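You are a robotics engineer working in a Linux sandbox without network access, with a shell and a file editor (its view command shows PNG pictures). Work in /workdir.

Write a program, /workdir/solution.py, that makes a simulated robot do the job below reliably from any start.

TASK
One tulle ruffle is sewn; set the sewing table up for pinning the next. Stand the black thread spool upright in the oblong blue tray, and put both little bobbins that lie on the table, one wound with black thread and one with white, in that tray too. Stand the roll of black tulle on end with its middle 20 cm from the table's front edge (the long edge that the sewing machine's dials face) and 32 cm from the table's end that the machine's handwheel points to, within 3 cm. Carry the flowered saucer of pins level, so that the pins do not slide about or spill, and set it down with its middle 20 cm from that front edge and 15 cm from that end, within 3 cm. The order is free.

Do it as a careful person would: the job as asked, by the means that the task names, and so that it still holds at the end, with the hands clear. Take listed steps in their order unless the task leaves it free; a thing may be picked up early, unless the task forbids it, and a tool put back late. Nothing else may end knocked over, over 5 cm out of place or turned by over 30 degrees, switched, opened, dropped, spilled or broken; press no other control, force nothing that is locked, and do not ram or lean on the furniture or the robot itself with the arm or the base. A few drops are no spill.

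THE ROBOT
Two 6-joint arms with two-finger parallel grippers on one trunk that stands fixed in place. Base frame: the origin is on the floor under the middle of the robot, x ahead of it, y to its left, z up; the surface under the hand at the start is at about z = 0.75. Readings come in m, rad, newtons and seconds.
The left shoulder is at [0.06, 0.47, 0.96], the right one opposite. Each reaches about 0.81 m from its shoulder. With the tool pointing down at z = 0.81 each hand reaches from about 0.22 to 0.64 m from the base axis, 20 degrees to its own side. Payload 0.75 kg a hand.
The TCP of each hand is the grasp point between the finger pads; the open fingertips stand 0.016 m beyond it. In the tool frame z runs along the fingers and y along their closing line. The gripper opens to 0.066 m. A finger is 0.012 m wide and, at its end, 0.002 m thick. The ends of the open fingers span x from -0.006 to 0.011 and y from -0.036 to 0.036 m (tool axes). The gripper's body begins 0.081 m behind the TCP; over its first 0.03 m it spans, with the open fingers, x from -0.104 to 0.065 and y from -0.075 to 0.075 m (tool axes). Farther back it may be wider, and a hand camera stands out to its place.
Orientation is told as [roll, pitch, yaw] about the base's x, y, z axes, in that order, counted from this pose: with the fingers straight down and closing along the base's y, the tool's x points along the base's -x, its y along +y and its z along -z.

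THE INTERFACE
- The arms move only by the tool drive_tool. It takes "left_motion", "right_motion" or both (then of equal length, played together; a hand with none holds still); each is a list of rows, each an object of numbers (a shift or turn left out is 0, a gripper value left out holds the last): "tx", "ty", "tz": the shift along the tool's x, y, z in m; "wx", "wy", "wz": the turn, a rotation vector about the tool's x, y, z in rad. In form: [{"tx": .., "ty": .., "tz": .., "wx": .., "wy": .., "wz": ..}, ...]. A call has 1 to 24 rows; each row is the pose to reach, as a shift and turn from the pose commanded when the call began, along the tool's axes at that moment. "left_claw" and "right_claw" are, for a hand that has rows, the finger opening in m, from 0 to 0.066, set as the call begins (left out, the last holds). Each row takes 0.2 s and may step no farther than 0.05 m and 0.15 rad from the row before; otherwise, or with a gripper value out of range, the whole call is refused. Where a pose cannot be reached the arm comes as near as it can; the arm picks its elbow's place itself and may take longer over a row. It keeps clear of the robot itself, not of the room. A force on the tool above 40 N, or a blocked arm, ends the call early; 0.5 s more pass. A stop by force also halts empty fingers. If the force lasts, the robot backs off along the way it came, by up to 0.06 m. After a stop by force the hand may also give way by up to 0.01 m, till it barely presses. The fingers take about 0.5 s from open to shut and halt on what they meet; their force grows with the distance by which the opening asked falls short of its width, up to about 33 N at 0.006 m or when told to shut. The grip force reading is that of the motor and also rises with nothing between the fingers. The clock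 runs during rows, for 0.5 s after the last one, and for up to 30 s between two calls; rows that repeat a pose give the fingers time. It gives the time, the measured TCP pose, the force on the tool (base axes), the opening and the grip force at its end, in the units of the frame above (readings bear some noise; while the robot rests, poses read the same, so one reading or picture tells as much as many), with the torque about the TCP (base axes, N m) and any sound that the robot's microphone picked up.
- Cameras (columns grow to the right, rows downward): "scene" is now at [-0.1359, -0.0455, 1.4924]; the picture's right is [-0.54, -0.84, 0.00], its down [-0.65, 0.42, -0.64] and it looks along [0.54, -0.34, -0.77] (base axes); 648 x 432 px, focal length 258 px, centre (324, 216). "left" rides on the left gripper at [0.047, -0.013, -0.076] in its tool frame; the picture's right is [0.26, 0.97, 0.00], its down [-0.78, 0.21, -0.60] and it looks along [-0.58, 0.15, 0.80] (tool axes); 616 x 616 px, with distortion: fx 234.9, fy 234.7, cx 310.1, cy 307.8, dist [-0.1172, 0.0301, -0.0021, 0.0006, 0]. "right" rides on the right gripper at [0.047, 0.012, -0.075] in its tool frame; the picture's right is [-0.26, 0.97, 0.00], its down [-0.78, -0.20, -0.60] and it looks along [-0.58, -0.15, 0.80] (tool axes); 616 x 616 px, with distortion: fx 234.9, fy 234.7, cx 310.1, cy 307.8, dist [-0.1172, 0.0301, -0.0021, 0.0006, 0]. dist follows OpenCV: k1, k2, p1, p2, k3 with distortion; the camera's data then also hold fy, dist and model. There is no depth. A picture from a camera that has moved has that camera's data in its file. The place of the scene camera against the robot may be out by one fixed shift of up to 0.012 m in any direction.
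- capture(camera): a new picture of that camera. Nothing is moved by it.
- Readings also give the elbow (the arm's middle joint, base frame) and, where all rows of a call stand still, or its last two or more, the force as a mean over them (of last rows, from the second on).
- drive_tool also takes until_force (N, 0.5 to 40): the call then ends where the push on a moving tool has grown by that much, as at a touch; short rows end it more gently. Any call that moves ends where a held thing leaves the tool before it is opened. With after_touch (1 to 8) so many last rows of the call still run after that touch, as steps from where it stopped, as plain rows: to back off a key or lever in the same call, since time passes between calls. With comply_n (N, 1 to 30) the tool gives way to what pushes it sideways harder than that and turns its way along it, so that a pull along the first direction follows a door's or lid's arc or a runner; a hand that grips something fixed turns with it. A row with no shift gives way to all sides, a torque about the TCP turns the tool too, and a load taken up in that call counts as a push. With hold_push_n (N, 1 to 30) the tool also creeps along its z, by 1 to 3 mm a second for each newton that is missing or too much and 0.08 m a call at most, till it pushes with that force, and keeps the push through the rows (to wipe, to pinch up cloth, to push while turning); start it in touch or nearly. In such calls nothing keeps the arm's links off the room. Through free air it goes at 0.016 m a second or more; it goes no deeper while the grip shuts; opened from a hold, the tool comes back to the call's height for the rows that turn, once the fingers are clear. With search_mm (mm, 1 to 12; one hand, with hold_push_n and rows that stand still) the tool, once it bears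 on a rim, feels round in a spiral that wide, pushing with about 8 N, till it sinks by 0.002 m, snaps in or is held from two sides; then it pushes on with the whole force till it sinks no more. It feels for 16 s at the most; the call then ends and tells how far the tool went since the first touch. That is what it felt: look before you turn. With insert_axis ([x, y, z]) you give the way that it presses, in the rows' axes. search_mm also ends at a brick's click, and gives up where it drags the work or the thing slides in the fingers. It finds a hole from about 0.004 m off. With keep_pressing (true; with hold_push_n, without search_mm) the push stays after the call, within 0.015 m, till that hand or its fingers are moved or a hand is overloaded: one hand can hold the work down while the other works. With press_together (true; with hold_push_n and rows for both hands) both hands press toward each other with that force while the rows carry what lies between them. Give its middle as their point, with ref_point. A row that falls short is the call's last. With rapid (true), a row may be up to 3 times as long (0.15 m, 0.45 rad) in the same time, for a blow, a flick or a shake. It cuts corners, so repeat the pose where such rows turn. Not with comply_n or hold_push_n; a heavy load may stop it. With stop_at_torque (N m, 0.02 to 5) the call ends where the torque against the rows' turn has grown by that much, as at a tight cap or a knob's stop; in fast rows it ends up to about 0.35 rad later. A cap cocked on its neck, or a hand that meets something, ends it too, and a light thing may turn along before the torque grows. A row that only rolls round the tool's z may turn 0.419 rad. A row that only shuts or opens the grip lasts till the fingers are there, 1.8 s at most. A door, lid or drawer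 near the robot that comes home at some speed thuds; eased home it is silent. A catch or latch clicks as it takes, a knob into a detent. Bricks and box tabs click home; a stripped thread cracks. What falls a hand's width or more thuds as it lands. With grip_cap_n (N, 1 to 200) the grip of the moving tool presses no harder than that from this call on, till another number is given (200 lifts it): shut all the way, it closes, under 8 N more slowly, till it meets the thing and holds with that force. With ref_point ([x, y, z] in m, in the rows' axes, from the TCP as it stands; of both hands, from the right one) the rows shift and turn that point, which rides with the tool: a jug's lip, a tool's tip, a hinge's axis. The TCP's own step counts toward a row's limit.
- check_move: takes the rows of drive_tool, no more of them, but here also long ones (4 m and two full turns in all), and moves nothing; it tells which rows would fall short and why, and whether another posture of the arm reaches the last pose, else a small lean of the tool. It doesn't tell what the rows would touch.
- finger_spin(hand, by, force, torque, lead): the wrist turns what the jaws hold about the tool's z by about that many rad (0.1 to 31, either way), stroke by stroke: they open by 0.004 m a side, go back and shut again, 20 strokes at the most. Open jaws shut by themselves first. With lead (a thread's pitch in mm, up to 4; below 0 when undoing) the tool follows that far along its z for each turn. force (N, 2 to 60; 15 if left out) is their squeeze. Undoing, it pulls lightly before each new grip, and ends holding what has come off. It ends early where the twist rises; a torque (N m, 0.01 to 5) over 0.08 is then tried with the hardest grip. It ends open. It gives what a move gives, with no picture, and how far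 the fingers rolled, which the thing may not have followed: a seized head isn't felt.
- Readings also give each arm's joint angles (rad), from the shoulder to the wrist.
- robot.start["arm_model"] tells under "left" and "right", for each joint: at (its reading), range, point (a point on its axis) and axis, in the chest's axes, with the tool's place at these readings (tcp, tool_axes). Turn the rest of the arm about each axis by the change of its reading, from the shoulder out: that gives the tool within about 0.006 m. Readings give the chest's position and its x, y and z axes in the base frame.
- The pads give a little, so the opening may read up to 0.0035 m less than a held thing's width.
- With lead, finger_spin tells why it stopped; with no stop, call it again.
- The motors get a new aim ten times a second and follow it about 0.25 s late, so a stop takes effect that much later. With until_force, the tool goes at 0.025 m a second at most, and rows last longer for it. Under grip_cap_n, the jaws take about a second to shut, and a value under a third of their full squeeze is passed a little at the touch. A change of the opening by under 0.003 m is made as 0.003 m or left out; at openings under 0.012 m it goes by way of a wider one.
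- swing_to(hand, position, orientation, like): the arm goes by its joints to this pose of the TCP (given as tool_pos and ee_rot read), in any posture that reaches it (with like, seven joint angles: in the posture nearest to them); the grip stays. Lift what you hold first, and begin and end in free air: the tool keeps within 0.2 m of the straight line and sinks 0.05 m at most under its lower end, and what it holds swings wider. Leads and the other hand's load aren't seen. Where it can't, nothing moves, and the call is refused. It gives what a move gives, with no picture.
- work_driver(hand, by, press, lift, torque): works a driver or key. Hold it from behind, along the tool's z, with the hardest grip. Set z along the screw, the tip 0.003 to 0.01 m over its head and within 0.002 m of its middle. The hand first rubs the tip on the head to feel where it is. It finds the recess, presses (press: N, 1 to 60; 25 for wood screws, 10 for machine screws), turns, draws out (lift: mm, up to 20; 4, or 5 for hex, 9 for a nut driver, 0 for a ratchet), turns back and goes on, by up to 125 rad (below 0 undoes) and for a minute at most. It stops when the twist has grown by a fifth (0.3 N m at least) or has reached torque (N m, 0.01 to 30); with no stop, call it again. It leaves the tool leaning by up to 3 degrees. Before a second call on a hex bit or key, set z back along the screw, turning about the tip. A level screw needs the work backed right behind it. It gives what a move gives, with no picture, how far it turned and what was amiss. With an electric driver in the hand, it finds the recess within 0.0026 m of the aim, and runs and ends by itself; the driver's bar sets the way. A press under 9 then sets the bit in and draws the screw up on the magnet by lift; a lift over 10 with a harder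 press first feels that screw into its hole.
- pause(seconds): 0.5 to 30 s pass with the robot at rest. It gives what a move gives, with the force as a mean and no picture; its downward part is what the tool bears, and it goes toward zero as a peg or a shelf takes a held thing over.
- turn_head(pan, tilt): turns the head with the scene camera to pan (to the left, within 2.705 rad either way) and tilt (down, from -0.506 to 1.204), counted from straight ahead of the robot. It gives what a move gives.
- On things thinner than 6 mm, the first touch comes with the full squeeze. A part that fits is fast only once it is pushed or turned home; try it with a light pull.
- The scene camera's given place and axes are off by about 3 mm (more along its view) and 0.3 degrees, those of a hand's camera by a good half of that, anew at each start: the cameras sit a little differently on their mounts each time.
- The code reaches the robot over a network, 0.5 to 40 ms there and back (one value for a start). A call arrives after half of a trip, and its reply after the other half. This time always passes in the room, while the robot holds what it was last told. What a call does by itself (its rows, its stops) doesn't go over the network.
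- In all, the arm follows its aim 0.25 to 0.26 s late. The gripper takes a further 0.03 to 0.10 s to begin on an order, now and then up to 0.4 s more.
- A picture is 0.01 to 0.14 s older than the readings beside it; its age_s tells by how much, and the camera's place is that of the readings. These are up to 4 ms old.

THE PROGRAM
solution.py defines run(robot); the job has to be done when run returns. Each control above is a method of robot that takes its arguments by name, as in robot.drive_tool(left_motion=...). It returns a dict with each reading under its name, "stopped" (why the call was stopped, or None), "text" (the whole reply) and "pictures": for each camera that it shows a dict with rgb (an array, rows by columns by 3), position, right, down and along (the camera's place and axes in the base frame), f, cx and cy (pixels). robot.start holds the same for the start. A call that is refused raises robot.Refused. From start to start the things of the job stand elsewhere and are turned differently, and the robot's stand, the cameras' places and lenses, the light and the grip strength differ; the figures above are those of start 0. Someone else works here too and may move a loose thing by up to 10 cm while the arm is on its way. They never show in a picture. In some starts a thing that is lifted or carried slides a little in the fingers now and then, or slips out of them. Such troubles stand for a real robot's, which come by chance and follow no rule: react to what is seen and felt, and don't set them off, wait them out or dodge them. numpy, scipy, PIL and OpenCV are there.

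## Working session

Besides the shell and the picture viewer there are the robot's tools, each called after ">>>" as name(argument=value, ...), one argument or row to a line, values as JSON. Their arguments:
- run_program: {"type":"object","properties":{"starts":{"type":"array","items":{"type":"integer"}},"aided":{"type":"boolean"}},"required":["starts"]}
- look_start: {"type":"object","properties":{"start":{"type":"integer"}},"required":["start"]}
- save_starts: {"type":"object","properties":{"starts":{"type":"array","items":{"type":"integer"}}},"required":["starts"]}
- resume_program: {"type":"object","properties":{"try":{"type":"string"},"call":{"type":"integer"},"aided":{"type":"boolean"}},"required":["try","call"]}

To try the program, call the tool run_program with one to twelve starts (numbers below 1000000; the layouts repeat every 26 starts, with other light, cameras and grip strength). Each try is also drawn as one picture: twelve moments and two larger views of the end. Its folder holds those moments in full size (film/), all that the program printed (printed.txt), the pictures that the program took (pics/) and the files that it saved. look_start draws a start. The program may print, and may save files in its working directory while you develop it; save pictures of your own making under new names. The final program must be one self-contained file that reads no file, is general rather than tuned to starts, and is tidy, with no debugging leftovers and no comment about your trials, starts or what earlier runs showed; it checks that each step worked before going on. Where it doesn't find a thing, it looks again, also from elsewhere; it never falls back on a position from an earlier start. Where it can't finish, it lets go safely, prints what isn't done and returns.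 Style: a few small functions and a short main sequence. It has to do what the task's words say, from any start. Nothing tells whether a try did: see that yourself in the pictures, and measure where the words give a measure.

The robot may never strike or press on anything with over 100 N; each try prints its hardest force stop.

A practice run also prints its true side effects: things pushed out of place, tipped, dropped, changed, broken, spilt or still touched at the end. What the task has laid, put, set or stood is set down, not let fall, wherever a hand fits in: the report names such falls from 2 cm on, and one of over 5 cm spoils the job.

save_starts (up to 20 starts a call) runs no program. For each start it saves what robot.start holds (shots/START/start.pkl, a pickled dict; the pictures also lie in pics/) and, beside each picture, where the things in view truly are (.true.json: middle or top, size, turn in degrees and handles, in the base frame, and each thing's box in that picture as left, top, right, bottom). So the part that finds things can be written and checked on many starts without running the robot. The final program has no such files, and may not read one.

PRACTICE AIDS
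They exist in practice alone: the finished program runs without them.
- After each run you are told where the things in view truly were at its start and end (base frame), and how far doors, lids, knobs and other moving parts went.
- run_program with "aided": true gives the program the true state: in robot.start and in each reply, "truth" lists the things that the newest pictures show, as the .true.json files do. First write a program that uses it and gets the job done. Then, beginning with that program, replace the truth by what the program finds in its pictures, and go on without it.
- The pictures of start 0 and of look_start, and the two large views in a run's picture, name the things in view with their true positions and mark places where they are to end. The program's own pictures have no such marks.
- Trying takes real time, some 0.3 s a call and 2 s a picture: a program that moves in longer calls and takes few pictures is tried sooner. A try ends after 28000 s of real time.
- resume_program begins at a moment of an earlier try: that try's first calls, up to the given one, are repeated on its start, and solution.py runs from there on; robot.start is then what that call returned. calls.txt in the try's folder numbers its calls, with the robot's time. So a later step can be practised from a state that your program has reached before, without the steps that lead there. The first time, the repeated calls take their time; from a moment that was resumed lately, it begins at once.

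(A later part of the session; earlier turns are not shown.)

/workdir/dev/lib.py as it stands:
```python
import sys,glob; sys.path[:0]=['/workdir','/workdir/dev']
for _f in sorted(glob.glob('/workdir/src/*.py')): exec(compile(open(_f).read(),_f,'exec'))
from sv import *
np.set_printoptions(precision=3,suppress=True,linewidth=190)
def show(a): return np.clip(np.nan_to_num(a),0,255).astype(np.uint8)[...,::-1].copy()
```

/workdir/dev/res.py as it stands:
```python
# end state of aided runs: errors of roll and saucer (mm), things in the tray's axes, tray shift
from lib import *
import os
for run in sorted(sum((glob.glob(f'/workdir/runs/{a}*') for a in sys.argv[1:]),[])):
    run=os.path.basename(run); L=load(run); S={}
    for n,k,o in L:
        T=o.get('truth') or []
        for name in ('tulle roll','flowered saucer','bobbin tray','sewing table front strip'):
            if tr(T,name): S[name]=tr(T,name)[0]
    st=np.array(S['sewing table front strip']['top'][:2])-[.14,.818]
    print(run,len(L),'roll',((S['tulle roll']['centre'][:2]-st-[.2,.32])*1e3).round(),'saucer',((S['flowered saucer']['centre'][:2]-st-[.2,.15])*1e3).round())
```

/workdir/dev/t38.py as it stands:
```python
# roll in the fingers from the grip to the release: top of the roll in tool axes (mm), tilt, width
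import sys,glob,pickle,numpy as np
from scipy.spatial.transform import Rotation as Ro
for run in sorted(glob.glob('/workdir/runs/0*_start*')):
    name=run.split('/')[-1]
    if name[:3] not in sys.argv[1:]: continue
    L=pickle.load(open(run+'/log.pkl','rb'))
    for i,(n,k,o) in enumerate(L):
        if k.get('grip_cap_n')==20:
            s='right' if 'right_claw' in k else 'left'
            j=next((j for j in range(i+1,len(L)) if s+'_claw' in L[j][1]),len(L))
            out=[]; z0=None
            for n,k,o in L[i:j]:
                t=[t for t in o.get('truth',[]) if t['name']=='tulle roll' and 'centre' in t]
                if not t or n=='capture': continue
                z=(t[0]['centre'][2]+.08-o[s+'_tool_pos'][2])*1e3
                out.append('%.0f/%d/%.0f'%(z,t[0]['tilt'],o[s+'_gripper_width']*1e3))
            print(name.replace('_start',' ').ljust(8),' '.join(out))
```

>>> run_program(
  starts=[136,138,142,150,152,153,154,155,156,159,163,165],
  aided=true,
)

```text
start 136: the program ran to its end; ended at 365 s after 208 calls; force stops 0; side effects: none; picture: runs/033_start136/film.png
truly, at the start (base frame, m): thread spool middle [0.478, 0.181, 0.777], turned -2.0 degrees; bobbin tray top [0.432, -0.001, 0.752], turned -21.0 degrees; wound bobbin middle [0.414, -0.216, 0.756], turned -104.0 degrees; wound bobbin middle [0.247, -0.093, 0.756], turned -46.0 degrees; tulle roll middle [0.571, -0.396, 0.83], turned -102.0 degrees; sewing table front strip top [0.36, 0.248, 0.75], turned -90.0 degrees; flowered saucer middle [0.748, -0.348, 0.764], turned -104.0 degrees; bobbin tray middle [0.432, -0.001, 0.758], turned -21.0 degrees; thread spool middle [0.41, 0.198, 0.777], turned -90.0 degrees; gathered tulle ruffle middle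 [0.643, -0.079, 0.78], its own corners [[0.597, -0.167, 0.751], [0.604, 0.008, 0.786], [0.604, 0.018, 0.812], [0.596, -0.14, 0.816]], 44% lying open
truly, at the end (base frame, m): thread spool middle [0.424, -0.008, 0.781], turned -43.0 degrees; bobbin tray top [0.429, -0.01, 0.752], turned -22.0 degrees; wound bobbin middle [0.439, 0.016, 0.76], turned -77.0 degrees; wound bobbin middle [0.416, -0.037, 0.76], turned -100.0 degrees; tulle roll middle [0.423, -0.251, 0.83], turned -83.0 degrees; sewing table front strip top [0.36, 0.248, 0.75], turned -90.0 degrees; flowered saucer middle [0.426, -0.42, 0.764], turned -69.0 degrees
truly, parts that move: accessory drawer slides from 0 (shut) to 48 (open) mm: 0 at the start, 0 to 0 on the way, 0 at the end; start stop button slides from 0 (shut) to 2 (open) mm: -0 at the start, -0 to -0 on the way, -0 at the end; stitch length dial turns from 0 (shut) to 180 (open) degrees: 60 at the start, 60 to 60 on the way, 60 at the end; starch spray trigger turns from 0 (shut) to 22 (open) degrees: -0 at the start, -0 to -0 on the way, -0 at the end; stitch pattern dial turns from 0 (shut) to 180 (open) degrees: 0 at the start, 0 to 0 on the way, 0 at the end; handwheel turns from 0 (shut) to 360 (open) degrees: -0 at the start, -0 to -0 on the way, -0 at the end; power switch turns from -14 (shut) to 14 (open) degrees: 14 at the start, 14 to 14 on the way, 14 at the end; reverse lever slides from 0 (shut) to 12 (open) mm: -0 at the start, -0 to -0 on the way, -0 at the end
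#29 Setback: the bobbin is not where it was

start 138: the program ran to its end; ended at 322 s after 185 calls; force stops 0; side effects: none; picture: runs/033_start138/film.png
truly, at the start (base frame, m): thread spool middle [0.325, 0.146, 0.777], turned -12.0 degrees; bobbin tray top [0.371, 0.033, 0.752], turned -4.0 degrees; wound bobbin middle [0.444, -0.085, 0.756], turned -156.0 degrees; wound bobbin middle [0.262, 0.094, 0.756], turned -177.0 degrees; tulle roll middle [0.535, -0.3, 0.83], turned 131.0 degrees; sewing table front strip top [0.31, 0.348, 0.75], turned -90.0 degrees; flowered saucer middle [0.716, -0.271, 0.764], turned -68.0 degrees; bobbin tray middle [0.371, 0.033, 0.758], turned -4.0 degrees; thread spool middle [0.36, 0.298, 0.777], turned -90.0 degrees; gathered tulle ruffle middle [0.593, 0.02, 0.78], its own corners [[0.547, -0.068, 0.751], [0.554, 0.108, 0.786], [0.554, 0.118, 0.812], [0.546, -0.04, 0.816]], 44% lying open
truly, at the end (base frame, m): thread spool middle [0.365, 0.034, 0.781], turned -42.0 degrees; bobbin tray top [0.371, 0.033, 0.752], turned -4.0 degrees; wound bobbin middle [0.369, 0.007, 0.76], turned -122.0 degrees; wound bobbin middle [0.374, 0.062, 0.76], turned 105.0 degrees; tulle roll middle [0.37, -0.152, 0.83], turned 137.0 degrees; sewing table front strip top [0.31, 0.348, 0.75], turned -90.0 degrees; flowered saucer middle [0.373, -0.313, 0.764], turned -36.0 degrees; thread spool middle [0.36, 0.298, 0.777], turned -90.0 degrees; sewing pin middle [0.389, -0.309, 0.757], turned 104.0 degrees; sewing pin middle [0.367, -0.29, 0.757], turned -172.0 degrees; sewing machine plug middle [0.5, -0.465, 0.668], turned 0.0 degrees
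truly, parts that move: stitch pattern dial turns from 0 (shut) to 180 (open) degrees: 0 at the start, 0 to 0 on the way, 0 at the end; stitch length dial turns from 0 (shut) to 180 (open) degrees: 60 at the start, 60 to 60 on the way, 60 at the end; speed slider slides from 22 (shut) to 44 (open) mm: 22 at the start, 22 to 22 on the way, 22 at the end; accessory drawer slides from 0 (shut) to 48 (open) mm: 0 at the start, 0 to 0 on the way, 0 at the end; starch spray trigger turns from 0 (shut) to 22 (open) degrees: -0 at the start, -0 to -0 on the way, -0 at the end; handwheel turns from 0 (shut) to 360 (open) degrees: -0 at the start, -0 to -0 on the way, -0 at the end; starch spray trigger turns from 0 (shut) to 22 (open) degrees: -0 at the start, -0 to -0 on the way, -0 at the end; power switch turns from -14 (shut) to 14 (open) degrees: 14 at the start, 14 to 14 on the way, 14 at the end

start 142: the program ran to its end; ended at 321 s after 176 calls; force stops 0; side effects: none; picture: runs/033_start142/film.png
truly, at the start (base frame, m): thread spool middle [0.423, 0.261, 0.777], turned 139.0 degrees; bobbin tray top [0.267, 0.086, 0.752], turned -12.0 degrees; wound bobbin middle [0.433, -0.044, 0.756], turned -72.0 degrees; wound bobbin middle [0.373, 0.006, 0.756], turned 143.0 degrees; tulle roll middle [0.529, -0.253, 0.83], turned -47.0 degrees; sewing table front strip top [0.31, 0.348, 0.75], turned -90.0 degrees; flowered saucer middle [0.717, -0.309, 0.764], turned -50.0 degrees; bobbin tray middle [0.267, 0.086, 0.758], turned -12.0 degrees; thread spool middle [0.36, 0.298, 0.777], turned -90.0 degrees; gathered tulle ruffle middle [0.593, 0.02, 0.78], its own corners [[0.547, -0.068, 0.751], [0.554, 0.108, 0.786], [0.554, 0.118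, 0.812], [0.546, -0.04, 0.816]], 44% lying open
truly, at the end (base frame, m): thread spool middle [0.25, 0.078, 0.781], turned 116.0 degrees; bobbin tray top [0.261, 0.085, 0.752], turned -12.0 degrees; wound bobbin middle [0.259, 0.055, 0.76], turned -40.0 degrees; wound bobbin middle [0.264, 0.111, 0.76], turned 73.0 degrees; tulle roll middle [0.366, -0.146, 0.83], turned -22.0 degrees; sewing table front strip top [0.31, 0.348, 0.75], turned -90.0 degrees; flowered saucer middle [0.366, -0.316, 0.764], turned -20.0 degrees; thread spool middle [0.36, 0.298, 0.777], turned -90.0 degrees; sewing pin middle [0.348, -0.299, 0.757], turned 33.0 degrees; sewing pin middle [0.354, -0.29, 0.757], turned -153.0 degrees; sewing pin middle [0.38, -0.304, 0.757], turned 121.0 degrees; sewing pin middle [0.39, -0.309, 0.757], turned 107.0 degrees; sewing machine plug middle [0.5, -0.465, 0.668], turned 0.0 degrees
truly, parts that move: stitch pattern dial turns from 0 (shut) to 180 (open) degrees: 0 at the start, 0 to 0 on the way, 0 at the end; stitch length dial turns from 0 (shut) to 180 (open) degrees: 60 at the start, 60 to 60 on the way, 60 at the end; speed slider slides from 22 (shut) to 44 (open) mm: 22 at the start, 22 to 22 on the way, 22 at the end; accessory drawer slides from 0 (shut) to 48 (open) mm: 0 at the start, 0 to 0 on the way, 0 at the end; bobbin cover slides from 0 (shut) to 34 (open) mm: 0 at the start, 0 to 0 on the way, 0 at the end; handwheel turns from 0 (shut) to 360 (open) degrees: -0 at the start, -0 to -0 on the way, -0 at the end; starch spray trigger turns from 0 (shut) to 22 (open) degrees: -0 at the start, -0 to -0 on the way, -0 at the end; starch spray trigger turns from 0 (shut) to 22 (open) degrees: -0 at the start, -0 to -0 on the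 way, -0 at the end

start 150: the program ran to its end; ended at 339 s after 199 calls; force stops 0; side effects: none; picture: runs/033_start150/film.png
truly, at the start (base frame, m): thread spool middle [0.361, 0.282, 0.777], turned -163.0 degrees; bobbin tray top [0.268, 0.146, 0.752], turned 55.0 degrees; wound bobbin middle [0.327, -0.021, 0.756], turned -56.0 degrees; wound bobbin middle [0.37, -0.021, 0.756], turned 113.0 degrees; tulle roll middle [0.539, -0.223, 0.83], turned -105.0 degrees; sewing table front strip top [0.31, 0.398, 0.75], turned -90.0 degrees; flowered saucer middle [0.718, -0.276, 0.764], turned 53.0 degrees; bobbin tray middle [0.268, 0.146, 0.758], turned 55.0 degrees; gathered tulle ruffle middle [0.593, 0.07, 0.78], its own corners [[0.547, -0.018, 0.751], [0.554, 0.158, 0.786], [0.554, 0.168, 0.812], [0.546, 0.01, 0.816]], 44% lying open; thread spool middle [0.36, 0.348, 0.777], turned -90.0 degrees
truly, at the end (base frame, m): thread spool middle [0.274, 0.157, 0.781], turned -164.0 degrees; bobbin tray top [0.267, 0.149, 0.752], turned 56.0 degrees; wound bobbin middle [0.243, 0.167, 0.76], turned -146.0 degrees; wound bobbin middle [0.283, 0.131, 0.76], turned 79.0 degrees; tulle roll middle [0.366, -0.102, 0.83], turned -79.0 degrees; sewing table front strip top [0.31, 0.398, 0.75], turned -90.0 degrees; flowered saucer middle [0.365, -0.267, 0.764], turned 84.0 degrees; thread spool middle [0.36, 0.348, 0.777], turned -90.0 degrees; sewing pin middle [0.347, -0.284, 0.757], turned -50.0 degrees; sewing pin middle [0.357, -0.287, 0.757], turned 138.0 degrees; sewing pin middle [0.369, -0.277, 0.757], turned -171.0 degrees; sewing pin middle [0.375, -0.28, 0.757], turned 15.0 degrees; sewing pin middle [0.362, -0.266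, 0.757], turned -139.0 degrees; sewing pin middle [0.374, -0.272, 0.757], turned 8.0 degrees; sewing pin middle [0.352, -0.255, 0.757], turned -134.0 degrees; sewing pin middle [0.36, -0.26, 0.757], turned 50.0 degrees
truly, parts that move: stitch pattern dial turns from 0 (shut) to 180 (open) degrees: 0 at the start, 0 to 0 on the way, 0 at the end; stitch length dial turns from 0 (shut) to 180 (open) degrees: 60 at the start, 60 to 60 on the way, 60 at the end; starch spray trigger turns from 0 (shut) to 22 (open) degrees: -0 at the start, -0 to -0 on the way, -0 at the end; power switch turns from -14 (shut) to 14 (open) degrees: 14 at the start, 14 to 14 on the way, 14 at the end; bobbin winder slides from 0 (shut) to 8 (open) mm: 0 at the start, 0 to 0 on the way, 0 at the end; handwheel turns from 0 (shut) to 360 (open) degrees: -0 at the start, -0 to -0 on the way, -0 at the end; starch spray trigger turns from 0 (shut) to 22 (open) degrees: -0 at the start, -0 to -0 on the way, -0 at the end; starch spray trigger turns from 0 (shut) to 22 (open) degrees: -0 at the start, -0 to -0 on the way, -0 at the end
#27 Setback: the bobbin is not where it was
#40 Setback: the bobbin is not where it was

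start 152: the program ran to its end; ended at 362 s after 214 calls; force stops 0; side effects: none; picture: runs/033_start152/film.png
truly, at the start (base frame, m): thread spool middle [0.403, 0.283, 0.777], turned 12.0 degrees; bobbin tray top [0.36, 0.14, 0.752], turned -62.0 degrees; wound bobbin middle [0.434, -0.042, 0.756], turned -171.0 degrees; wound bobbin middle [0.252, 0.105, 0.756], turned -23.0 degrees; tulle roll middle [0.561, -0.244, 0.83], turned -62.0 degrees; sewing table front strip top [0.31, 0.398, 0.75], turned -90.0 degrees; flowered saucer middle [0.723, -0.244, 0.764], turned 97.0 degrees; bobbin tray middle [0.36, 0.14, 0.758], turned -62.0 degrees; gathered tulle ruffle middle [0.593, 0.07, 0.78], its own corners [[0.547, -0.018, 0.751], [0.554, 0.158, 0.786], [0.554, 0.168, 0.812], [0.546, 0.01, 0.816]], 44% lying open; thread spool middle [0.36, 0.348, 0.777], turned -90.0 degrees
truly, at the end (base frame, m): thread spool middle [0.356, 0.138, 0.781], turned -22.0 degrees; bobbin tray top [0.361, 0.136, 0.752], turned -62.0 degrees; wound bobbin middle [0.386, 0.149, 0.76], turned -105.0 degrees; wound bobbin middle [0.332, 0.123, 0.76], turned 1.0 degrees; tulle roll middle [0.373, -0.102, 0.83], turned -40.0 degrees; sewing table front strip top [0.31, 0.398, 0.75], turned -90.0 degrees; flowered saucer middle [0.375, -0.274, 0.764], turned 116.0 degrees; thread spool middle [0.36, 0.348, 0.777], turned -90.0 degrees; sewing pin middle [0.368, -0.298, 0.757], turned -19.0 degrees; sewing pin middle [0.358, -0.271, 0.757], turned -105.0 degrees; sewing pin middle [0.367, -0.271, 0.757], turned 78.0 degrees; sewing pin middle [0.355, -0.26, 0.757], turned -119.0 degrees; sewing pin middle [0.364, -0.265, 0.757], turned 84.0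 degrees; sewing pin middle [0.375, -0.257, 0.757], turned -113.0 degrees; sewing pin middle [0.384, -0.262, 0.757], turned 73.0 degrees; sewing machine plug middle [0.5, -0.415, 0.668], turned 0.0 degrees
truly, parts that move: stitch pattern dial turns from 0 (shut) to 180 (open) degrees: 0 at the start, 0 to 0 on the way, 0 at the end; stitch length dial turns from 0 (shut) to 180 (open) degrees: 60 at the start, 60 to 60 on the way, 60 at the end; power switch turns from -14 (shut) to 14 (open) degrees: 14 at the start, 14 to 14 on the way, 14 at the end; accessory drawer slides from 0 (shut) to 48 (open) mm: 0 at the start, 0 to 0 on the way, 0 at the end; starch spray trigger turns from 0 (shut) to 22 (open) degrees: -0 at the start, -0 to -0 on the way, -0 at the end; handwheel turns from 0 (shut) to 360 (open) degrees: -0 at the start, -0 to -0 on the way, -0 at the end; starch spray trigger turns from 0 (shut) to 22 (open) degrees: -0 at the start, -0 to -0 on the way, -0 at the end; starch spray trigger turns from 0 (shut) to 22 (open) degrees: -0 at the start, -0 to -0 on the way, -0 at the end

start 153: the program ran to its end; ended at 327 s after 183 calls; force stops 0; side effects: none; picture: runs/033_start153/film.png
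truly, at the start (base frame, m): thread spool middle [0.433, 0.193, 0.777], turned 15.0 degrees; bobbin tray top [0.36, 0.036, 0.752], turned 90.0 degrees; wound bobbin middle [0.353, -0.195, 0.756], turned 108.0 degrees; wound bobbin middle [0.375, -0.038, 0.756], turned -171.0 degrees; tulle roll middle [0.526, -0.355, 0.83], turned 116.0 degrees; sewing table front strip top [0.31, 0.298, 0.75], turned -90.0 degrees; flowered saucer middle [0.727, -0.341, 0.764], turned -168.0 degrees; bobbin tray middle [0.36, 0.036, 0.758], turned 90.0 degrees; gathered tulle ruffle middle [0.593, -0.029, 0.78], its own corners [[0.547, -0.117, 0.751], [0.554, 0.058, 0.786], [0.554, 0.068, 0.812], [0.546, -0.09, 0.816]], 44% lying open; thread spool middle [0.36, 0.248, 0.777], turned -90.0 degrees
truly, at the end (base frame, m): thread spool middle [0.355, 0.048, 0.781], turned 16.0 degrees; bobbin tray top [0.359, 0.034, 0.752], turned 89.0 degrees; wound bobbin middle [0.373, 0.03, 0.76], turned 156.0 degrees; wound bobbin middle [0.331, 0.033, 0.76], turned -110.0 degrees; tulle roll middle [0.374, -0.199, 0.83], turned 131.0 degrees; sewing table front strip top [0.31, 0.298, 0.75], turned -90.0 degrees; flowered saucer middle [0.365, -0.373, 0.764], turned -141.0 degrees; thread spool middle [0.36, 0.248, 0.777], turned -90.0 degrees
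truly, parts that move: accessory drawer slides from 0 (shut) to 48 (open) mm: 0 at the start, 0 to 0 on the way, 0 at the end; start stop button slides from 0 (shut) to 2 (open) mm: -0 at the start, -0 to -0 on the way, -0 at the end; reverse lever slides from 0 (shut) to 12 (open) mm: -0 at the start, -0 to -0 on the way, -0 at the end; bobbin cover slides from 0 (shut) to 34 (open) mm: 0 at the start, 0 to 0 on the way, 0 at the end; starch spray trigger turns from 0 (shut) to 22 (open) degrees: -0 at the start, -0 to -0 on the way, -0 at the end; stitch length dial turns from 0 (shut) to 180 (open) degrees: 60 at the start, 60 to 60 on the way, 60 at the end; stitch pattern dial turns from 0 (shut) to 180 (open) degrees: 0 at the start, 0 to 0 on the way, 0 at the end; handwheel turns from 0 (shut) to 360 (open) degrees: -0 at the start, -0 to -0 on the way, -0 at the end

start 154: the program ran to its end; ended at 298 s after 172 calls; force stops 0; side effects: none; picture: runs/033_start154/film.png
truly, at the start (base frame, m): thread spool middle [0.39, 0.138, 0.777], turned 118.0 degrees; bobbin tray top [0.289, 0.027, 0.752], turned 145.0 degrees; wound bobbin middle [0.355, -0.145, 0.756], turned 159.0 degrees; wound bobbin middle [0.268, -0.144, 0.756], turned 27.0 degrees; tulle roll middle [0.553, -0.303, 0.83], turned -126.0 degrees; sewing table front strip top [0.31, 0.298, 0.75], turned -90.0 degrees; flowered saucer middle [0.734, -0.347, 0.764], turned 170.0 degrees; bobbin tray middle [0.289, 0.027, 0.758], turned 145.0 degrees; thread spool middle [0.36, 0.248, 0.777], turned -90.0 degrees; gathered tulle ruffle middle [0.593, -0.029, 0.78], its own corners [[0.547, -0.117, 0.751], [0.554, 0.058, 0.786], [0.554, 0.068, 0.812], [0.546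, -0.09, 0.816]], 44% lying open
truly, at the end (base frame, m): thread spool middle [0.296, 0.015, 0.781], turned 97.0 degrees; bobbin tray top [0.29, 0.023, 0.752], turned 146.0 degrees; wound bobbin middle [0.273, 0.0, 0.76], turned 167.0 degrees; wound bobbin middle [0.303, 0.044, 0.76], turned -19.0 degrees; tulle roll middle [0.365, -0.195, 0.83], turned -105.0 degrees; sewing table front strip top [0.31, 0.298, 0.75], turned -90.0 degrees; flowered saucer middle [0.367, -0.371, 0.764], turned -160.0 degrees; thread spool middle [0.36, 0.248, 0.777], turned -90.0 degrees
truly, parts that move: accessory drawer slides from 0 (shut) to 48 (open) mm: 0 at the start, 0 to 0 on the way, 0 at the end; stitch length dial turns from 0 (shut) to 180 (open) degrees: 60 at the start, 60 to 60 on the way, 60 at the end; stitch pattern dial turns from 0 (shut) to 180 (open) degrees: 0 at the start, 0 to 0 on the way, 0 at the end; starch spray trigger turns from 0 (shut) to 22 (open) degrees: -0 at the start, -0 to -0 on the way, -0 at the end; handwheel turns from 0 (shut) to 360 (open) degrees: -0 at the start, -0 to -0 on the way, -0 at the end; starch spray trigger turns from 0 (shut) to 22 (open) degrees: -0 at the start, -0 to -0 on the way, -0 at the end; starch spray trigger turns from 0 (shut) to 22 (open) degrees: -0 at the start, -0 to -0 on the way, -0 at the end; power switch turns from -14 (shut) to 14 (open) degrees: 14 at the start, 14 to 14 on the way, 14 at the end

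start 155: the program ran to its end; ended at 1461 s after 718 calls; force stops 0; side effects: none; picture: runs/033_start155/film.png
truly, at the start (base frame, m): thread spool middle [0.226, 0.082, 0.777], turned -45.0 degrees; bobbin tray top [0.34, 0.04, 0.752], turned -22.0 degrees; wound bobbin middle [0.23, -0.153, 0.756], turned -154.0 degrees; tulle roll middle [0.49, -0.326, 0.83], turned 131.0 degrees; sewing table front strip top [0.26, 0.298, 0.75], turned -90.0 degrees; flowered saucer middle [0.671, -0.364, 0.764], turned 126.0 degrees; bobbin tray middle [0.34, 0.04, 0.758], turned -22.0 degrees; gathered tulle ruffle middle [0.543, -0.03, 0.78], its own corners [[0.497, -0.118, 0.751], [0.504, 0.058, 0.786], [0.504, 0.068, 0.812], [0.496, -0.09, 0.816]], 44% lying open; thread spool middle [0.31, 0.248, 0.777], turned -90.0 degrees; reverse lever middle [0.776, 0.061, 0.976], slid to -0.0 (shut 0.0, open 0.012); speed slider middle [0.78, 0.005, 0.959], slid to 0.022 (shut 0.022, open 0.044); start stop button middle [0.782, 0.133, 0.973], slid to -0.0 (shut 0.0, open 0.002); stitch length dial middle [0.773, -0.131, 0.971], turned to 60.0 degrees (shut 0.0, open 180.0); starch spray trigger middle [0.852, -0.411, 0.94], turned to -0.0 degrees (shut 0.0, open 22.0)
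truly, at the end (base frame, m): thread spool middle [0.375, 0.039, 0.781], turned 41.0 degrees; bobbin tray top [0.368, 0.027, 0.752], turned -32.0 degrees; wound bobbin middle [0.369, 0.008, 0.76], turned 174.0 degrees; wound bobbin middle [0.446, 0.062, 0.759], turned -19.0 degrees; tulle roll middle [0.314, -0.201, 0.83], turned 143.0 degrees; sewing table front strip top [0.26, 0.298, 0.75], turned -90.0 degrees; flowered saucer middle [0.315, -0.367, 0.764], turned 156.0 degrees; sewing pin middle [0.29, -0.37, 0.757], turned -77.0 degrees; sewing pin middle [0.3, -0.368, 0.757], turned 127.0 degrees; sewing pin middle [0.304, -0.355, 0.757], turned -72.0 degrees; sewing pin middle [0.312, -0.356, 0.757], turned 114.0 degrees; sewing pin middle [0.323, -0.361, 0.757], turned 77.0 degrees; sewing pin middle [0.313, -0.353, 0.757], turned 114.0 degrees; thread spool middle [0.31, 0.248, 0.777], turned -90.0 degrees
truly, parts that move: reverse lever slides from 0 (shut) to 12 (open) mm: -0 at the start, -0 to -0 on the way, -0 at the end; speed slider slides from 22 (shut) to 44 (open) mm: 22 at the start, 22 to 22 on the way, 22 at the end; start stop button slides from 0 (shut) to 2 (open) mm: -0 at the start, -0 to -0 on the way, -0 at the end; stitch length dial turns from 0 (shut) to 180 (open) degrees: 60 at the start, 60 to 60 on the way, 60 at the end; starch spray trigger turns from 0 (shut) to 22 (open) degrees: -0 at the start, -0 to -0 on the way, -0 at the end; accessory drawer slides from 0 (shut) to 48 (open) mm: 0 at the start, 0 to 0 on the way, 0 at the end; stitch pattern dial turns from 0 (shut) to 180 (open) degrees: 0 at the start, 0 to 0 on the way, 0 at the end; thread tension wheel turns from -50 (shut) to 50 (open) degrees: -0 at the start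, -0 to -0 on the way, -0 at the end
#30 Setback: the bobbin is not where it was
#69 Setback: the bobbin is not where it was
#110 Setback: the bobbin did not get down to the tray's floor
#129 Setback: the bobbin is not where it was
#171 Setback: the spool is not where it was
#212 Setback: the spool is not where it was
#316 Setback: no bobbin was found that a hand gets at
#427 Setback: no bobbin was found that a hand gets at
#475 Setback: no bobbin was found that a hand gets at
#523 Setback: no bobbin was found that a hand gets at
#571 Setback: no bobbin was found that a hand gets at
#619 Setback: no bobbin was found that a hand gets at
#667 Setback: no bobbin was found that a hand gets at
#715 Setback: no bobbin was found that a hand gets at
#718 Not done: bobbins and spool into the tray

start 156: the program ran to its end; ended at 310 s after 178 calls; force stops 0; side effects: none; picture: runs/033_start156/film.png
truly, at the start (base frame, m): thread spool middle [0.33, 0.141, 0.777], turned -8.0 degrees; bobbin tray top [0.439, -0.02, 0.752], turned 34.0 degrees; wound bobbin middle [0.418, -0.25, 0.756], turned -112.0 degrees; wound bobbin middle [0.253, -0.046, 0.756], turned -179.0 degrees; tulle roll middle [0.615, -0.394, 0.83], turned -14.0 degrees; sewing table front strip top [0.36, 0.248, 0.75], turned -90.0 degrees; flowered saucer middle [0.759, -0.386, 0.764], turned -89.0 degrees; bobbin tray middle [0.439, -0.02, 0.758], turned 34.0 degrees; thread spool middle [0.41, 0.198, 0.777], turned -90.0 degrees
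truly, at the end (base frame, m): thread spool middle [0.433, -0.032, 0.781], turned -30.0 degrees; bobbin tray top [0.439, -0.02, 0.752], turned 34.0 degrees; wound bobbin middle [0.462, -0.031, 0.76], turned -133.0 degrees; wound bobbin middle [0.423, 0.001, 0.76], turned -128.0 degrees; tulle roll middle [0.419, -0.252, 0.83], turned -3.0 degrees; sewing table front strip top [0.36, 0.248, 0.75], turned -90.0 degrees; flowered saucer middle [0.417, -0.421, 0.764], turned -53.0 degrees
truly, parts that move: accessory drawer slides from 0 (shut) to 48 (open) mm: 0 at the start, 0 to 0 on the way, 0 at the end; stitch pattern dial turns from 0 (shut) to 180 (open) degrees: 0 at the start, 0 to 0 on the way, 0 at the end; reverse lever slides from 0 (shut) to 12 (open) mm: -0 at the start, -0 to -0 on the way, -0 at the end; starch spray trigger turns from 0 (shut) to 22 (open) degrees: -0 at the start, -0 to -0 on the way, -0 at the end; stitch length dial turns from 0 (shut) to 180 (open) degrees: 60 at the start, 60 to 60 on the way, 60 at the end; handwheel turns from 0 (shut) to 360 (open) degrees: -0 at the start, -0 to -0 on the way, -0 at the end; starch spray trigger turns from 0 (shut) to 22 (open) degrees: -0 at the start, -0 to -0 on the way, -0 at the end; power switch turns from -14 (shut) to 14 (open) degrees: 14 at the start, 14 to 14 on the way, 14 at the end

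start 159: the program ran to its end; ended at 346 s after 198 calls; force stops 0; side effects: none; picture: runs/033_start159/film.png
truly, at the start (base frame, m): thread spool middle [0.434, 0.188, 0.777], turned 101.0 degrees; bobbin tray top [0.286, 0.224, 0.752], turned -159.0 degrees; wound bobbin middle [0.26, 0.023, 0.756], turned 123.0 degrees; wound bobbin middle [0.372, -0.044, 0.756], turned 61.0 degrees; tulle roll middle [0.531, -0.204, 0.83], turned 143.0 degrees; sewing table front strip top [0.31, 0.398, 0.75], turned -90.0 degrees; flowered saucer middle [0.707, -0.242, 0.764], turned 125.0 degrees; bobbin tray middle [0.286, 0.224, 0.758], turned -159.0 degrees; thread spool middle [0.36, 0.348, 0.777], turned -90.0 degrees; gathered tulle ruffle middle [0.593, 0.07, 0.78], its own corners [[0.547, -0.018, 0.751], [0.554, 0.158, 0.786], [0.554, 0.168, 0.812], [0.546, 0.01, 0.816]], 44% lying open
truly, at the end (base frame, m): thread spool middle [0.274, 0.21, 0.781], turned 96.0 degrees; bobbin tray top [0.28, 0.218, 0.752], turned -159.0 degrees; wound bobbin middle [0.293, 0.189, 0.76], turned 47.0 degrees; wound bobbin middle [0.286, 0.24, 0.76], turned 86.0 degrees; tulle roll middle [0.373, -0.098, 0.83], turned 165.0 degrees; sewing table front strip top [0.31, 0.398, 0.75], turned -90.0 degrees; flowered saucer middle [0.371, -0.266, 0.764], turned 150.0 degrees; thread spool middle [0.36, 0.348, 0.777], turned -90.0 degrees; sewing pin middle [0.349, -0.277, 0.757], turned -75.0 degrees; sewing pin middle [0.345, -0.267, 0.757], turned -82.0 degrees; sewing pin middle [0.357, -0.272, 0.757], turned 122.0 degrees; sewing pin middle [0.367, -0.274, 0.757], turned -73.0 degrees; sewing pin middle [0.353, -0.269, 0.757], turned 122.0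 degrees; sewing pin middle [0.354, -0.266, 0.757], turned -59.0 degrees; sewing pin middle [0.366, -0.26, 0.757], turned 108.0 degrees; sewing pin middle [0.367, -0.258, 0.757], turned 108.0 degrees
truly, parts that move: accessory drawer slides from 0 (shut) to 48 (open) mm: 0 at the start, 0 to 0 on the way, 0 at the end; speed slider slides from 22 (shut) to 44 (open) mm: 22 at the start, 22 to 22 on the way, 22 at the end; start stop button slides from 0 (shut) to 2 (open) mm: -0 at the start, -0 to -0 on the way, -0 at the end; stitch pattern dial turns from 0 (shut) to 180 (open) degrees: 0 at the start, 0 to 0 on the way, 0 at the end; stitch length dial turns from 0 (shut) to 180 (open) degrees: 60 at the start, 60 to 60 on the way, 60 at the end; starch spray trigger turns from 0 (shut) to 22 (open) degrees: -0 at the start, -0 to -0 on the way, -0 at the end; handwheel turns from 0 (shut) to 360 (open) degrees: -0 at the start, -0 to -0 on the way, -0 at the end; starch spray trigger turns from 0 (shut) to 22 (open) degrees: -0 at the start, -0 to -0 on the way, -0 at the end

start 163: the program ran to its end; ended at 501 s after 273 calls; force stops 0; side effects: none; picture: runs/033_start163/film.png
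truly, at the start (base frame, m): thread spool middle [0.404, 0.234, 0.777], turned 5.0 degrees; bobbin tray top [0.37, 0.068, 0.752], turned -90.0 degrees; wound bobbin middle [0.406, 0.129, 0.756], turned -26.0 degrees; wound bobbin middle [0.227, -0.028, 0.756], turned -133.0 degrees; tulle roll middle [0.531, -0.308, 0.83], turned -94.0 degrees; sewing table front strip top [0.31, 0.348, 0.75], turned -90.0 degrees; flowered saucer middle [0.709, -0.284, 0.764], turned -106.0 degrees; bobbin tray middle [0.37, 0.068, 0.758], turned -90.0 degrees; thread spool middle [0.36, 0.298, 0.777], turned -90.0 degrees; gathered tulle ruffle middle [0.593, 0.021, 0.78], its own corners [[0.547, -0.067, 0.751], [0.554, 0.108, 0.786], [0.554, 0.118, 0.812], [0.546, -0.04, 0.816]], 44% lying open
truly, at the end (base frame, m): thread spool middle [0.368, 0.066, 0.781], turned 7.0 degrees; bobbin tray top [0.37, 0.075, 0.752], turned -90.0 degrees; wound bobbin middle [0.337, 0.077, 0.76], turned 63.0 degrees; wound bobbin middle [0.401, 0.074, 0.76], turned -156.0 degrees; tulle roll middle [0.373, -0.151, 0.83], turned -81.0 degrees; sewing table front strip top [0.31, 0.348, 0.75], turned -90.0 degrees; flowered saucer middle [0.378, -0.313, 0.764], turned -75.0 degrees; thread spool middle [0.36, 0.298, 0.777], turned -90.0 degrees; sewing pin middle [0.364, -0.303, 0.757], turned -148.0 degrees; sewing pin middle [0.379, -0.291, 0.757], turned -22.0 degrees; sewing pin middle [0.389, -0.29, 0.757], turned 151.0 degrees; sewing machine plug middle [0.5, -0.465, 0.668], turned 0.0 degrees
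truly, parts that move: accessory drawer slides from 0 (shut) to 48 (open) mm: 0 at the start, 0 to 0 on the way, 0 at the end; reverse lever slides from 0 (shut) to 12 (open) mm: -0 at the start, -0 to -0 on the way, -0 at the end; start stop button slides from 0 (shut) to 2 (open) mm: -0 at the start, -0 to -0 on the way, -0 at the end; bobbin cover slides from 0 (shut) to 34 (open) mm: 0 at the start, 0 to 0 on the way, 0 at the end; starch spray trigger turns from 0 (shut) to 22 (open) degrees: -0 at the start, -0 to -0 on the way, -0 at the end; stitch length dial turns from 0 (shut) to 180 (open) degrees: 60 at the start, 60 to 60 on the way, 60 at the end; stitch pattern dial turns from 0 (shut) to 180 (open) degrees: 0 at the start, 0 to 0 on the way, 0 at the end; handwheel turns from 0 (shut) to 360 (open) degrees: -0 at the start, -0 to -0 on the way, -0 at the end
#54 Setback: the bobbin is not where it was
#65 Setback: the bobbin is not where it was
#80 Setback: the bobbin is not in the fingers

start 165: the program ran to its end; ended at 321 s after 184 calls; force stops 0; side effects: none; picture: runs/033_start165/film.png
truly, at the start (base frame, m): thread spool middle [0.352, 0.184, 0.777], turned -130.0 degrees; bobbin tray top [0.256, 0.07, 0.752], turned -5.0 degrees; wound bobbin middle [0.326, 0.001, 0.756], turned 84.0 degrees; wound bobbin middle [0.226, -0.08, 0.756], turned -151.0 degrees; tulle roll middle [0.482, -0.276, 0.83], turned -134.0 degrees; sewing table front strip top [0.26, 0.348, 0.75], turned -90.0 degrees; flowered saucer middle [0.664, -0.264, 0.764], turned -85.0 degrees; bobbin tray middle [0.256, 0.07, 0.758], turned -5.0 degrees; thread spool middle [0.31, 0.298, 0.777], turned -90.0 degrees; gathered tulle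 ruffle middle [0.543, 0.021, 0.78], its own corners [[0.497, -0.067, 0.751], [0.504, 0.108, 0.786], [0.504, 0.118, 0.812], [0.496, -0.04, 0.816]], 44% lying open
truly, at the end (base frame, m): thread spool middle [0.25, 0.069, 0.781], turned -130.0 degrees; bobbin tray top [0.257, 0.073, 0.752], turned -5.0 degrees; wound bobbin middle [0.261, 0.1, 0.76], turned 8.0 degrees; wound bobbin middle [0.267, 0.046, 0.76], turned -175.0 degrees; tulle roll middle [0.315, -0.15, 0.83], turned -119.0 degrees; sewing table front strip top [0.26, 0.348, 0.75], turned -90.0 degrees; flowered saucer middle [0.316, -0.323, 0.764], turned -38.0 degrees; sewing pin middle [0.316, -0.335, 0.757], turned -81.0 degrees; sewing pin middle [0.323, -0.338, 0.757], turned 94.0 degrees; sewing pin middle [0.306, -0.327, 0.757], turned -117.0 degrees; sewing pin middle [0.299, -0.323, 0.757], turned -111.0 degrees; sewing pin middle [0.33, -0.326, 0.757], turned -68.0 degrees; sewing pin middle [0.305, -0.32, 0.757], turned 65.0 degrees; sewing pin middle [0.324, -0.322, 0.757], turned -75.0 degrees; sewing pin middle [0.317, -0.321, 0.757], turned 98.0 degrees; thread spool middle [0.31, 0.298, 0.777], turned -90.0 degrees
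truly, parts that move: stitch pattern dial turns from 0 (shut) to 180 (open) degrees: 0 at the start, 0 to 0 on the way, 0 at the end; accessory drawer slides from 0 (shut) to 48 (open) mm: 0 at the start, 0 to 0 on the way, 0 at the end; reverse lever slides from 0 (shut) to 12 (open) mm: -0 at the start, -0 to -0 on the way, -0 at the end; start stop button slides from 0 (shut) to 2 (open) mm: -0 at the start, -0 to -0 on the way, -0 at the end; bobbin cover slides from 0 (shut) to 34 (open) mm: 0 at the start, 0 to 0 on the way, 0 at the end; stitch length dial turns from 0 (shut) to 180 (open) degrees: 60 at the start, 60 to 60 on the way, 60 at the end; starch spray trigger turns from 0 (shut) to 22 (open) degrees: -0 at the start, -0 to -0 on the way, -0 at the end; handwheel turns from 0 (shut) to 360 (open) degrees: -0 at the start, -0 to -0 on the way, -0 at the end
```

```bash
cd /workdir; python3 dev/t38.py 033; (cd dev; python3 res.py 033); head -110 runs/033_start155/trace.txt | cut -c1-230
```

```text
033 136  12/2/24 12/2/24 13/2/24 12/2/24 13/2/24 13/2/24 12/2/24 12/2/24 12/2/24
033 138  10/1/24 11/1/24 10/1/24 10/1/24 10/1/24 10/1/24 9/1/24 9/1/24
033 142  12/1/26 13/1/26 12/1/26 14/2/26 13/1/26 12/1/26 13/1/26 12/1/26 12/1/26
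033 150  9/0/25 9/0/25 10/1/25 10/1/25 10/1/25 10/0/25 10/1/25
033 152  13/1/26 13/1/26 13/1/26 13/1/26 12/1/26 12/1/26 12/1/26 12/1/26
033 153  9/0/25 9/0/25 9/0/25 9/0/25 9/0/25 9/1/25 9/1/25
033 154  16/1/25 17/1/25 16/2/25 16/2/25 16/2/25 16/1/25 17/2/25 17/2/25
033 155  9/1/25 10/1/25 9/2/25 9/1/25 9/2/25 9/2/25 9/2/25
033 156  5/0/26 5/0/26 6/0/26 6/0/26 6/0/26 5/1/26 5/1/26
033 159  11/2/24 10/2/24 10/1/24 9/2/24 10/1/24 9/2/24 10/2/24 10/2/24
033 163  17/1/26 18/3/26 18/3/25 19/3/25 18/3/25 18/3/25 18/3/25 18/3/25 19/3/25 18/3/25 18/3/25
033 163  16/1/26 16/1/26 16/1/26 16/1/26 16/1/26 16/2/26 16/2/26 17/2/26 17/2/26 17/2/26
033 165  13/1/26 13/1/26 14/1/26 14/1/26 14/1/26 14/1/26 14/1/26 14/1/26
033_start136 209 roll [ 3. -1.] saucer [ 6. -0.]
033_start138 186 roll [ 0. -2.] saucer [3. 7.]
033_start142 177 roll [-4.  4.] saucer [-4.  4.]
033_start150 200 roll [-4. -2.] saucer [-5.  3.]
033_start152 215 roll [ 3. -2.] saucer [ 5. -4.]
033_start153 184 roll [4. 1.] saucer [-5. -3.]
033_start154 173 roll [-5.  5.] saucer [-3. -1.]
033_start155 719 roll [-6. -1.] saucer [-5.  3.]
033_start156 179 roll [-1. -2.] saucer [-3. -1.]
033_start159 199 roll [3. 2.] saucer [1. 4.]
033_start163 274 roll [ 3. -1.] saucer [8. 7.]
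033_start165 185 roll [-5. -0.] saucer [-4. -3.]
#3-4 survey roll [ 490 -320  910]e[0 6 0] saucer [ 675 -359  778]e[4 5 0] tray [341  44 750]
#3-8 find_corner [ 120 -516  750] 0.0 e[0 4 0]
#10 look l tcp[310 219 950] tray None | s[292 243 812]e[-18  -5   7] | in 
#12 look l tcp[300  60 949] tray [322  36 750]e[-18  -4   0] | sY[290 241 811]e[-20  -7   6] s[212  79 819]e[-14  -3  15] | in 
#15 look r tcp[ 297 -166  949] tray None | b[ 228 -150  772]e[-2  3 10] | in 
#19 look l tcp[339  30 878] tray [329  40 750]e[-11   0   0] |  | in 
#20-19 plan_transfer bobbin right h2 l-8 c1.8 tot9.1 end[327  18 766]
#20-19 plan_transfer bobbin right h14 l-16 c0.9 tot2.4 end[260 -40 762]
#20-19 plan_transfer bobbin right h113 l16 c1.6 tot5.0 end[319  11 766]
#25 look r tcp[ 243 -148  834] tray None | b[ 230 -154  766]e[ 0 -1  4] b[210  -6 767]e[ 7 -1  5] | in 
#27 look r tcp[ 240 -153  794] tray None | b[200 -78 765]e[5 0 3] | in 
#30 look r tcp[ 275 -153  862] tray None | b[198 -76 768]e[3 2 6] b[210  -4 769]e[7 1 7] | in 
#30 Setback: the bobbin is not where it was
#34 look l tcp[346  34 879] tray [329  38 750]e[-11  -2   0] |  | in 
#35-34 plan_transfer bobbin right h-1 l-16 c10.2 tot18.2 end[329  13 766]
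#35-34 plan_transfer bobbin right h-1 l-16 c10.2 tot11.7 end[260 -40 762]
#35-34 plan_transfer bobbin right h113 l16 c1.6 tot5.0 end[319  10 766]
#40 look r tcp[224 -76 833] tray None | b[195 -78 766]e[0 0 4] b[207  -6 766]e[ 4 -1  4] | in 
#42 look r tcp[210 -78 796] tray None | b[208  -6 765]e[ 5 -1  3] b[197 -79 766]e[ 2 -1  4] | in 
#44 look r tcp[204 -79 772] tray None | b[210  -4 761]e[ 7  1 -1] b[197 -79 765]e[ 2 -1  3] | in 
#35-45 pick_up w0.0197 top[4 0 6] tcp[203 -79 770]
#47-46 put_stance h-34 c8.2 pos[336  15 771]
#48 look r tcp[336  16 797] tray [344  37 750]e[ 4 -3  0] | b[205  -2 769]e[2 3 7] | in 
#49-48 measure_load w0.0197 top[4 0 6] e[ 2 -2  4]T1
#50-53 lower off[1 1 1]
#55-54 measure_load w0.0197 top[4 0 5] e[ 3 -2  3]
#62 look l tcp[364  32 878] tray [322  32 750]e[-14  -3   0] |  | in b[ 13 -13  26]
#63-62 plan_transfer bobbin left h-1 l-16 c2.6 tot8.0 end[332  57 766]
#63-62 plan_transfer bobbin right h1 l-16 c2.4 tot4.0 end[300 -80 762]
#63-62 plan_transfer bobbin right h58 l16 c0.9 tot5.9 end[333  60 766]
#66 look l tcp[232  -2 835] tray [329  38 750]e[-7  3  0] | sK[221  81 815]e[-5 -1 11] | in b[  9 -19  19]
#69 look l tcp[261  -2 865] tray [327  34 750]e[-9 -1  0] | b[195  -9 780]e[-8 -4 18] sK[220  79 818]e[-6 -3 14] | in b[ 10 -17  22]
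#69 Setback: the bobbin is not where it was
#71 look l tcp[346  28 878] tray [325  33 750]e[-11  -2   0] |  | in b[ 10 -15  26]
#72-71 plan_transfer bobbin left h-2 l-24 c16.3 tot23.0 end[337  58 766]
#72-71 plan_transfer bobbin right h2 l-24 c15.2 tot17.9 end[260 -40 762]
#72-71 plan_transfer bobbin left h39 l-8 c1.9 tot5.9 end[334  59 766]
#75 look l tcp[233 -10 832] tray [331  37 750]e[-5  2  0] | b[199  -8 779]e[-4 -3 17] sK[222  80 816]e[-4 -2 11] | in b[  9 -19  19]
#77 look l tcp[219 -10 808] tray None | b[201  -7 778]e[-2 -2 16] | in 
#79 look l tcp[210  -8 783] tray None |  | in 
#72-80 pick_up w0.0193 top[4 0 7] tcp[208  -7 781]
#82-81 put_stance h50 c7.1 pos[342  68 770]
#83 look l tcp[342  67 794] tray [370  20 750]e[ 4 -9  0] |  | in b[ 8 -7 29]
#84-83 measure_load w0.0193 top[ 3 -1  7] e[ 4 -1 12]T3
#84-83 put_stance h53 c5.1 pos[387  51 771]
#87 look l tcp[387  51 796] tray [362  20 750]e[-4 -9  0] |  | in b[15 -5 32]
#88-87 measure_load w0.0193 top[ 3 -1  8] e[ 4  0 13]T3
#89-91 lower off[ 0 -2  7]
#93-92 measure_load w0.0187 top[ 4 -1  3] e[ 5  0 12]
#95 look l tcp[386  28 882] tray [354  29 750]e[-12   0   0] |  | in b[ 12 -15  24]
#96-95 put_stance h52 c5.6 pos[372  59 768]
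#97 look l tcp[372  59 790] tray [370  16 750]e[  4 -13   0] |  | in b[ 7 -4 30]
#98-97 measure_load w0.0187 top[ 4 -1  4] e[ 5 -1 12]
#98-97 put_stance h52 c6.1 pos[388  46 768]
#101 look l tcp[389  44 794] tray [362  22 750]e[-4 -7  0] |  | in b[16 -7 31]
#102-101 measure_load w0.0187 top[ 4 -1  3] e[ 5  0 13]
#103-105 lower off[ 1 -4 12]
#107-106 measure_load w0.0187 top[ 4 -1  2] e[ 6  0 12]
#110 look l tcp[382  14 880] tray [356  33 750]e[-11   4   0] |  | in b[ 10 -16  22]
#110 Setback: the bobbin did not get down to the tray's floor
#111-110 put_stance h-6 c1.8 pos[446  75 765]
#113-112 measure_load w0.0187 top[ 5 -1  1] e[-6  8  1]T40
#113-116 lower off[ 2 -2  5]
#122 look l tcp[376  26 882] tray [355  27 750]e[-12  -2   0] |  | in b[ 10 -15  25]
#123-122 plan_transfer bobbin left h-22 l8 c1.3 tot4.3 end[370  53 766]
#126 look l tcp[439  75 836] tray [365  26 750]e[-2 -3  0] |  | in b[  6 -14  28]
#129 look l tcp[466  63 868] tray [358  25 750]e[-9 -4  0] |  | in 
#129 Setback: the bobbin is not where it was
#131 look l tcp[362  23 878] tray [356  30 750]e[-11   1   0] |  | in b[  9 -15  22]
#136 look r tcp[300 -60 948] tray [368  26 750]e[ 1 -3  0] | sK[230  82 813]e[4 0 8] | in b[  9 -18  20]
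#138 look r tcp[ 260 -118  950] tray None | sK[232  78 814]e[ 6 -4  9] | in 
#140 look r tcp[ 450 -201  950] tray None |  | in 
#142 look r tcp[ 332 -299  950] tray None |  | in 
#145 look l tcp[300 119 948] tray None | sY[290 245 811]e[-20  -3   6] | in 
#147 look l tcp[341 179 951] tray None | sK[221  79 827]e[-5 -3 23] | in 
#149 look l tcp[339 180 950] tray None | sY[294 239 815]e[-16  -9  11] sK[216  76 830]e[-10  -6  26] | in 
#151 look l tcp[420 240 949] tray None | sY[306 233 823]e[ -4 -15  18] | in 
#153 look l tcp[340 329 952] tray None | sY[301 236 820]e[ -9 -12  15] | in 
#155 look l tcp[310 220 949] tray None | sY[292 243 812]e[-18  -5   7] | in 
#157 look l tcp[300  61 949] tray [349  26 750]e[-18  -3   0] | sY[290 239 812]e[-20  -9   8] sK[212  79 819]e[-14  -3  15] | in b[  9 -15  22]
#160 look r tcp[ 302 -162  949] tray None |  | in 
#161-160 plan_transfer spool left h3 l-16 c3.1 tot4.6 end[358  45 809]
#164 look l tcp[244  80 875] tray None | sK[220  79 818]e[-6 -3 14] | in 
#166 look l tcp[239  79 847] tray None | sK[222  80 817]e[-4 -2 13] | in 
#168 look l tcp[228  80 802] tray None | sY[226  82 816]e[ 0  0 11] | in 
#171 look l tcp[278  84 906] tray [360  24 750]e[-7 -5  0] | sY[218  76 821]e[-8 -6 17] | in 
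#171 Setback: the spool is not where it was
#173 look l tcp[363  22 880] tray [356  30 750]e[-11   1   0] |  | in b[  9 -15  22]
#177 look r tcp[302 -61 949] tray [368  27 750]e[ 1 -2  0] | sK[230  82 813]e[4 0 9] | in b[  9 -20  21]
#179 look r tcp[ 260 -117  950] tray None | sK[232  78 814]e[ 6 -4  9] | in 
#181 look r tcp[ 450 -202  950] tray None |  | in 
#183 look r tcp[ 331 -300  950] tray None |  | in 
#186 look l tcp[300 119 946] tray None | sY[290 245 811]e[-20  -3   7] | in 
#188 look l tcp[341 179 951] tray None | sK[221  79 828]e[-5 -3 23] | in 
#190 look l tcp[340 180 949] tray None | sY[294 239 814]e[-16  -9  10] sK[216  75 830]e[-10  -7  26] | in 
#192 look l tcp[420 241 950] tray None | sY[306 234 822]e[ -4 -14  18] | in 
#194 look l tcp[340 329 950] tray None | sY[301 237 819]e[ -9 -11  14] | in 
#196 look l tcp[309 221 949] tray None | sY[293 243 811]e[-17  -5   7] | in 
#198 look l tcp[300  60 950] tray [349  27 750]e[-18  -2   0] | sY[290 241 811]e[-20  -7   6] sK[212  79 819]e[-14  -3  15] | in b[ 10 -15  19]
#201 look r tcp[ 299 -160  948] tray None |  | in 
#202-201 plan_transfer spool left h3 l-16 c5.1 tot6.6 end[358  46 809]
#202-201 plan_transfer spool left h3 l-16 c5.1 tot6.6 end[260  40 805]
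#202-201 plan_transfer spool left h-65 l8 c0.7 tot1.0 end[358  46 809]
#205 look l tcp[243  80 877] tray None | sK[220  79 819]e[-6 -3 14] | in 
#207 look l tcp[239  80 846] tray None | sK[222  80 817]e[-4 -2 13] | in 
#209 look l tcp[228  80 802] tray None | sY[226  82 816]e[ 0  0 11] | in 
#212 look l tcp[278  83 906] tray [359  24 750]e[-8 -5  0] | sY[218  76 821]e[-8 -6 16] | in 
#212 Setback: the spool is not where it was
#214 look l tcp[362  24 880] tray [356  30 750]e[-11   1   0] |  | in b[ 10 -16  22]
#218 look r tcp[301 -61 949] tray [369  27 750]e[ 2 -2  0] | sK[230  82 813]e[4 0 9] | in b[  9 -20  21]
```

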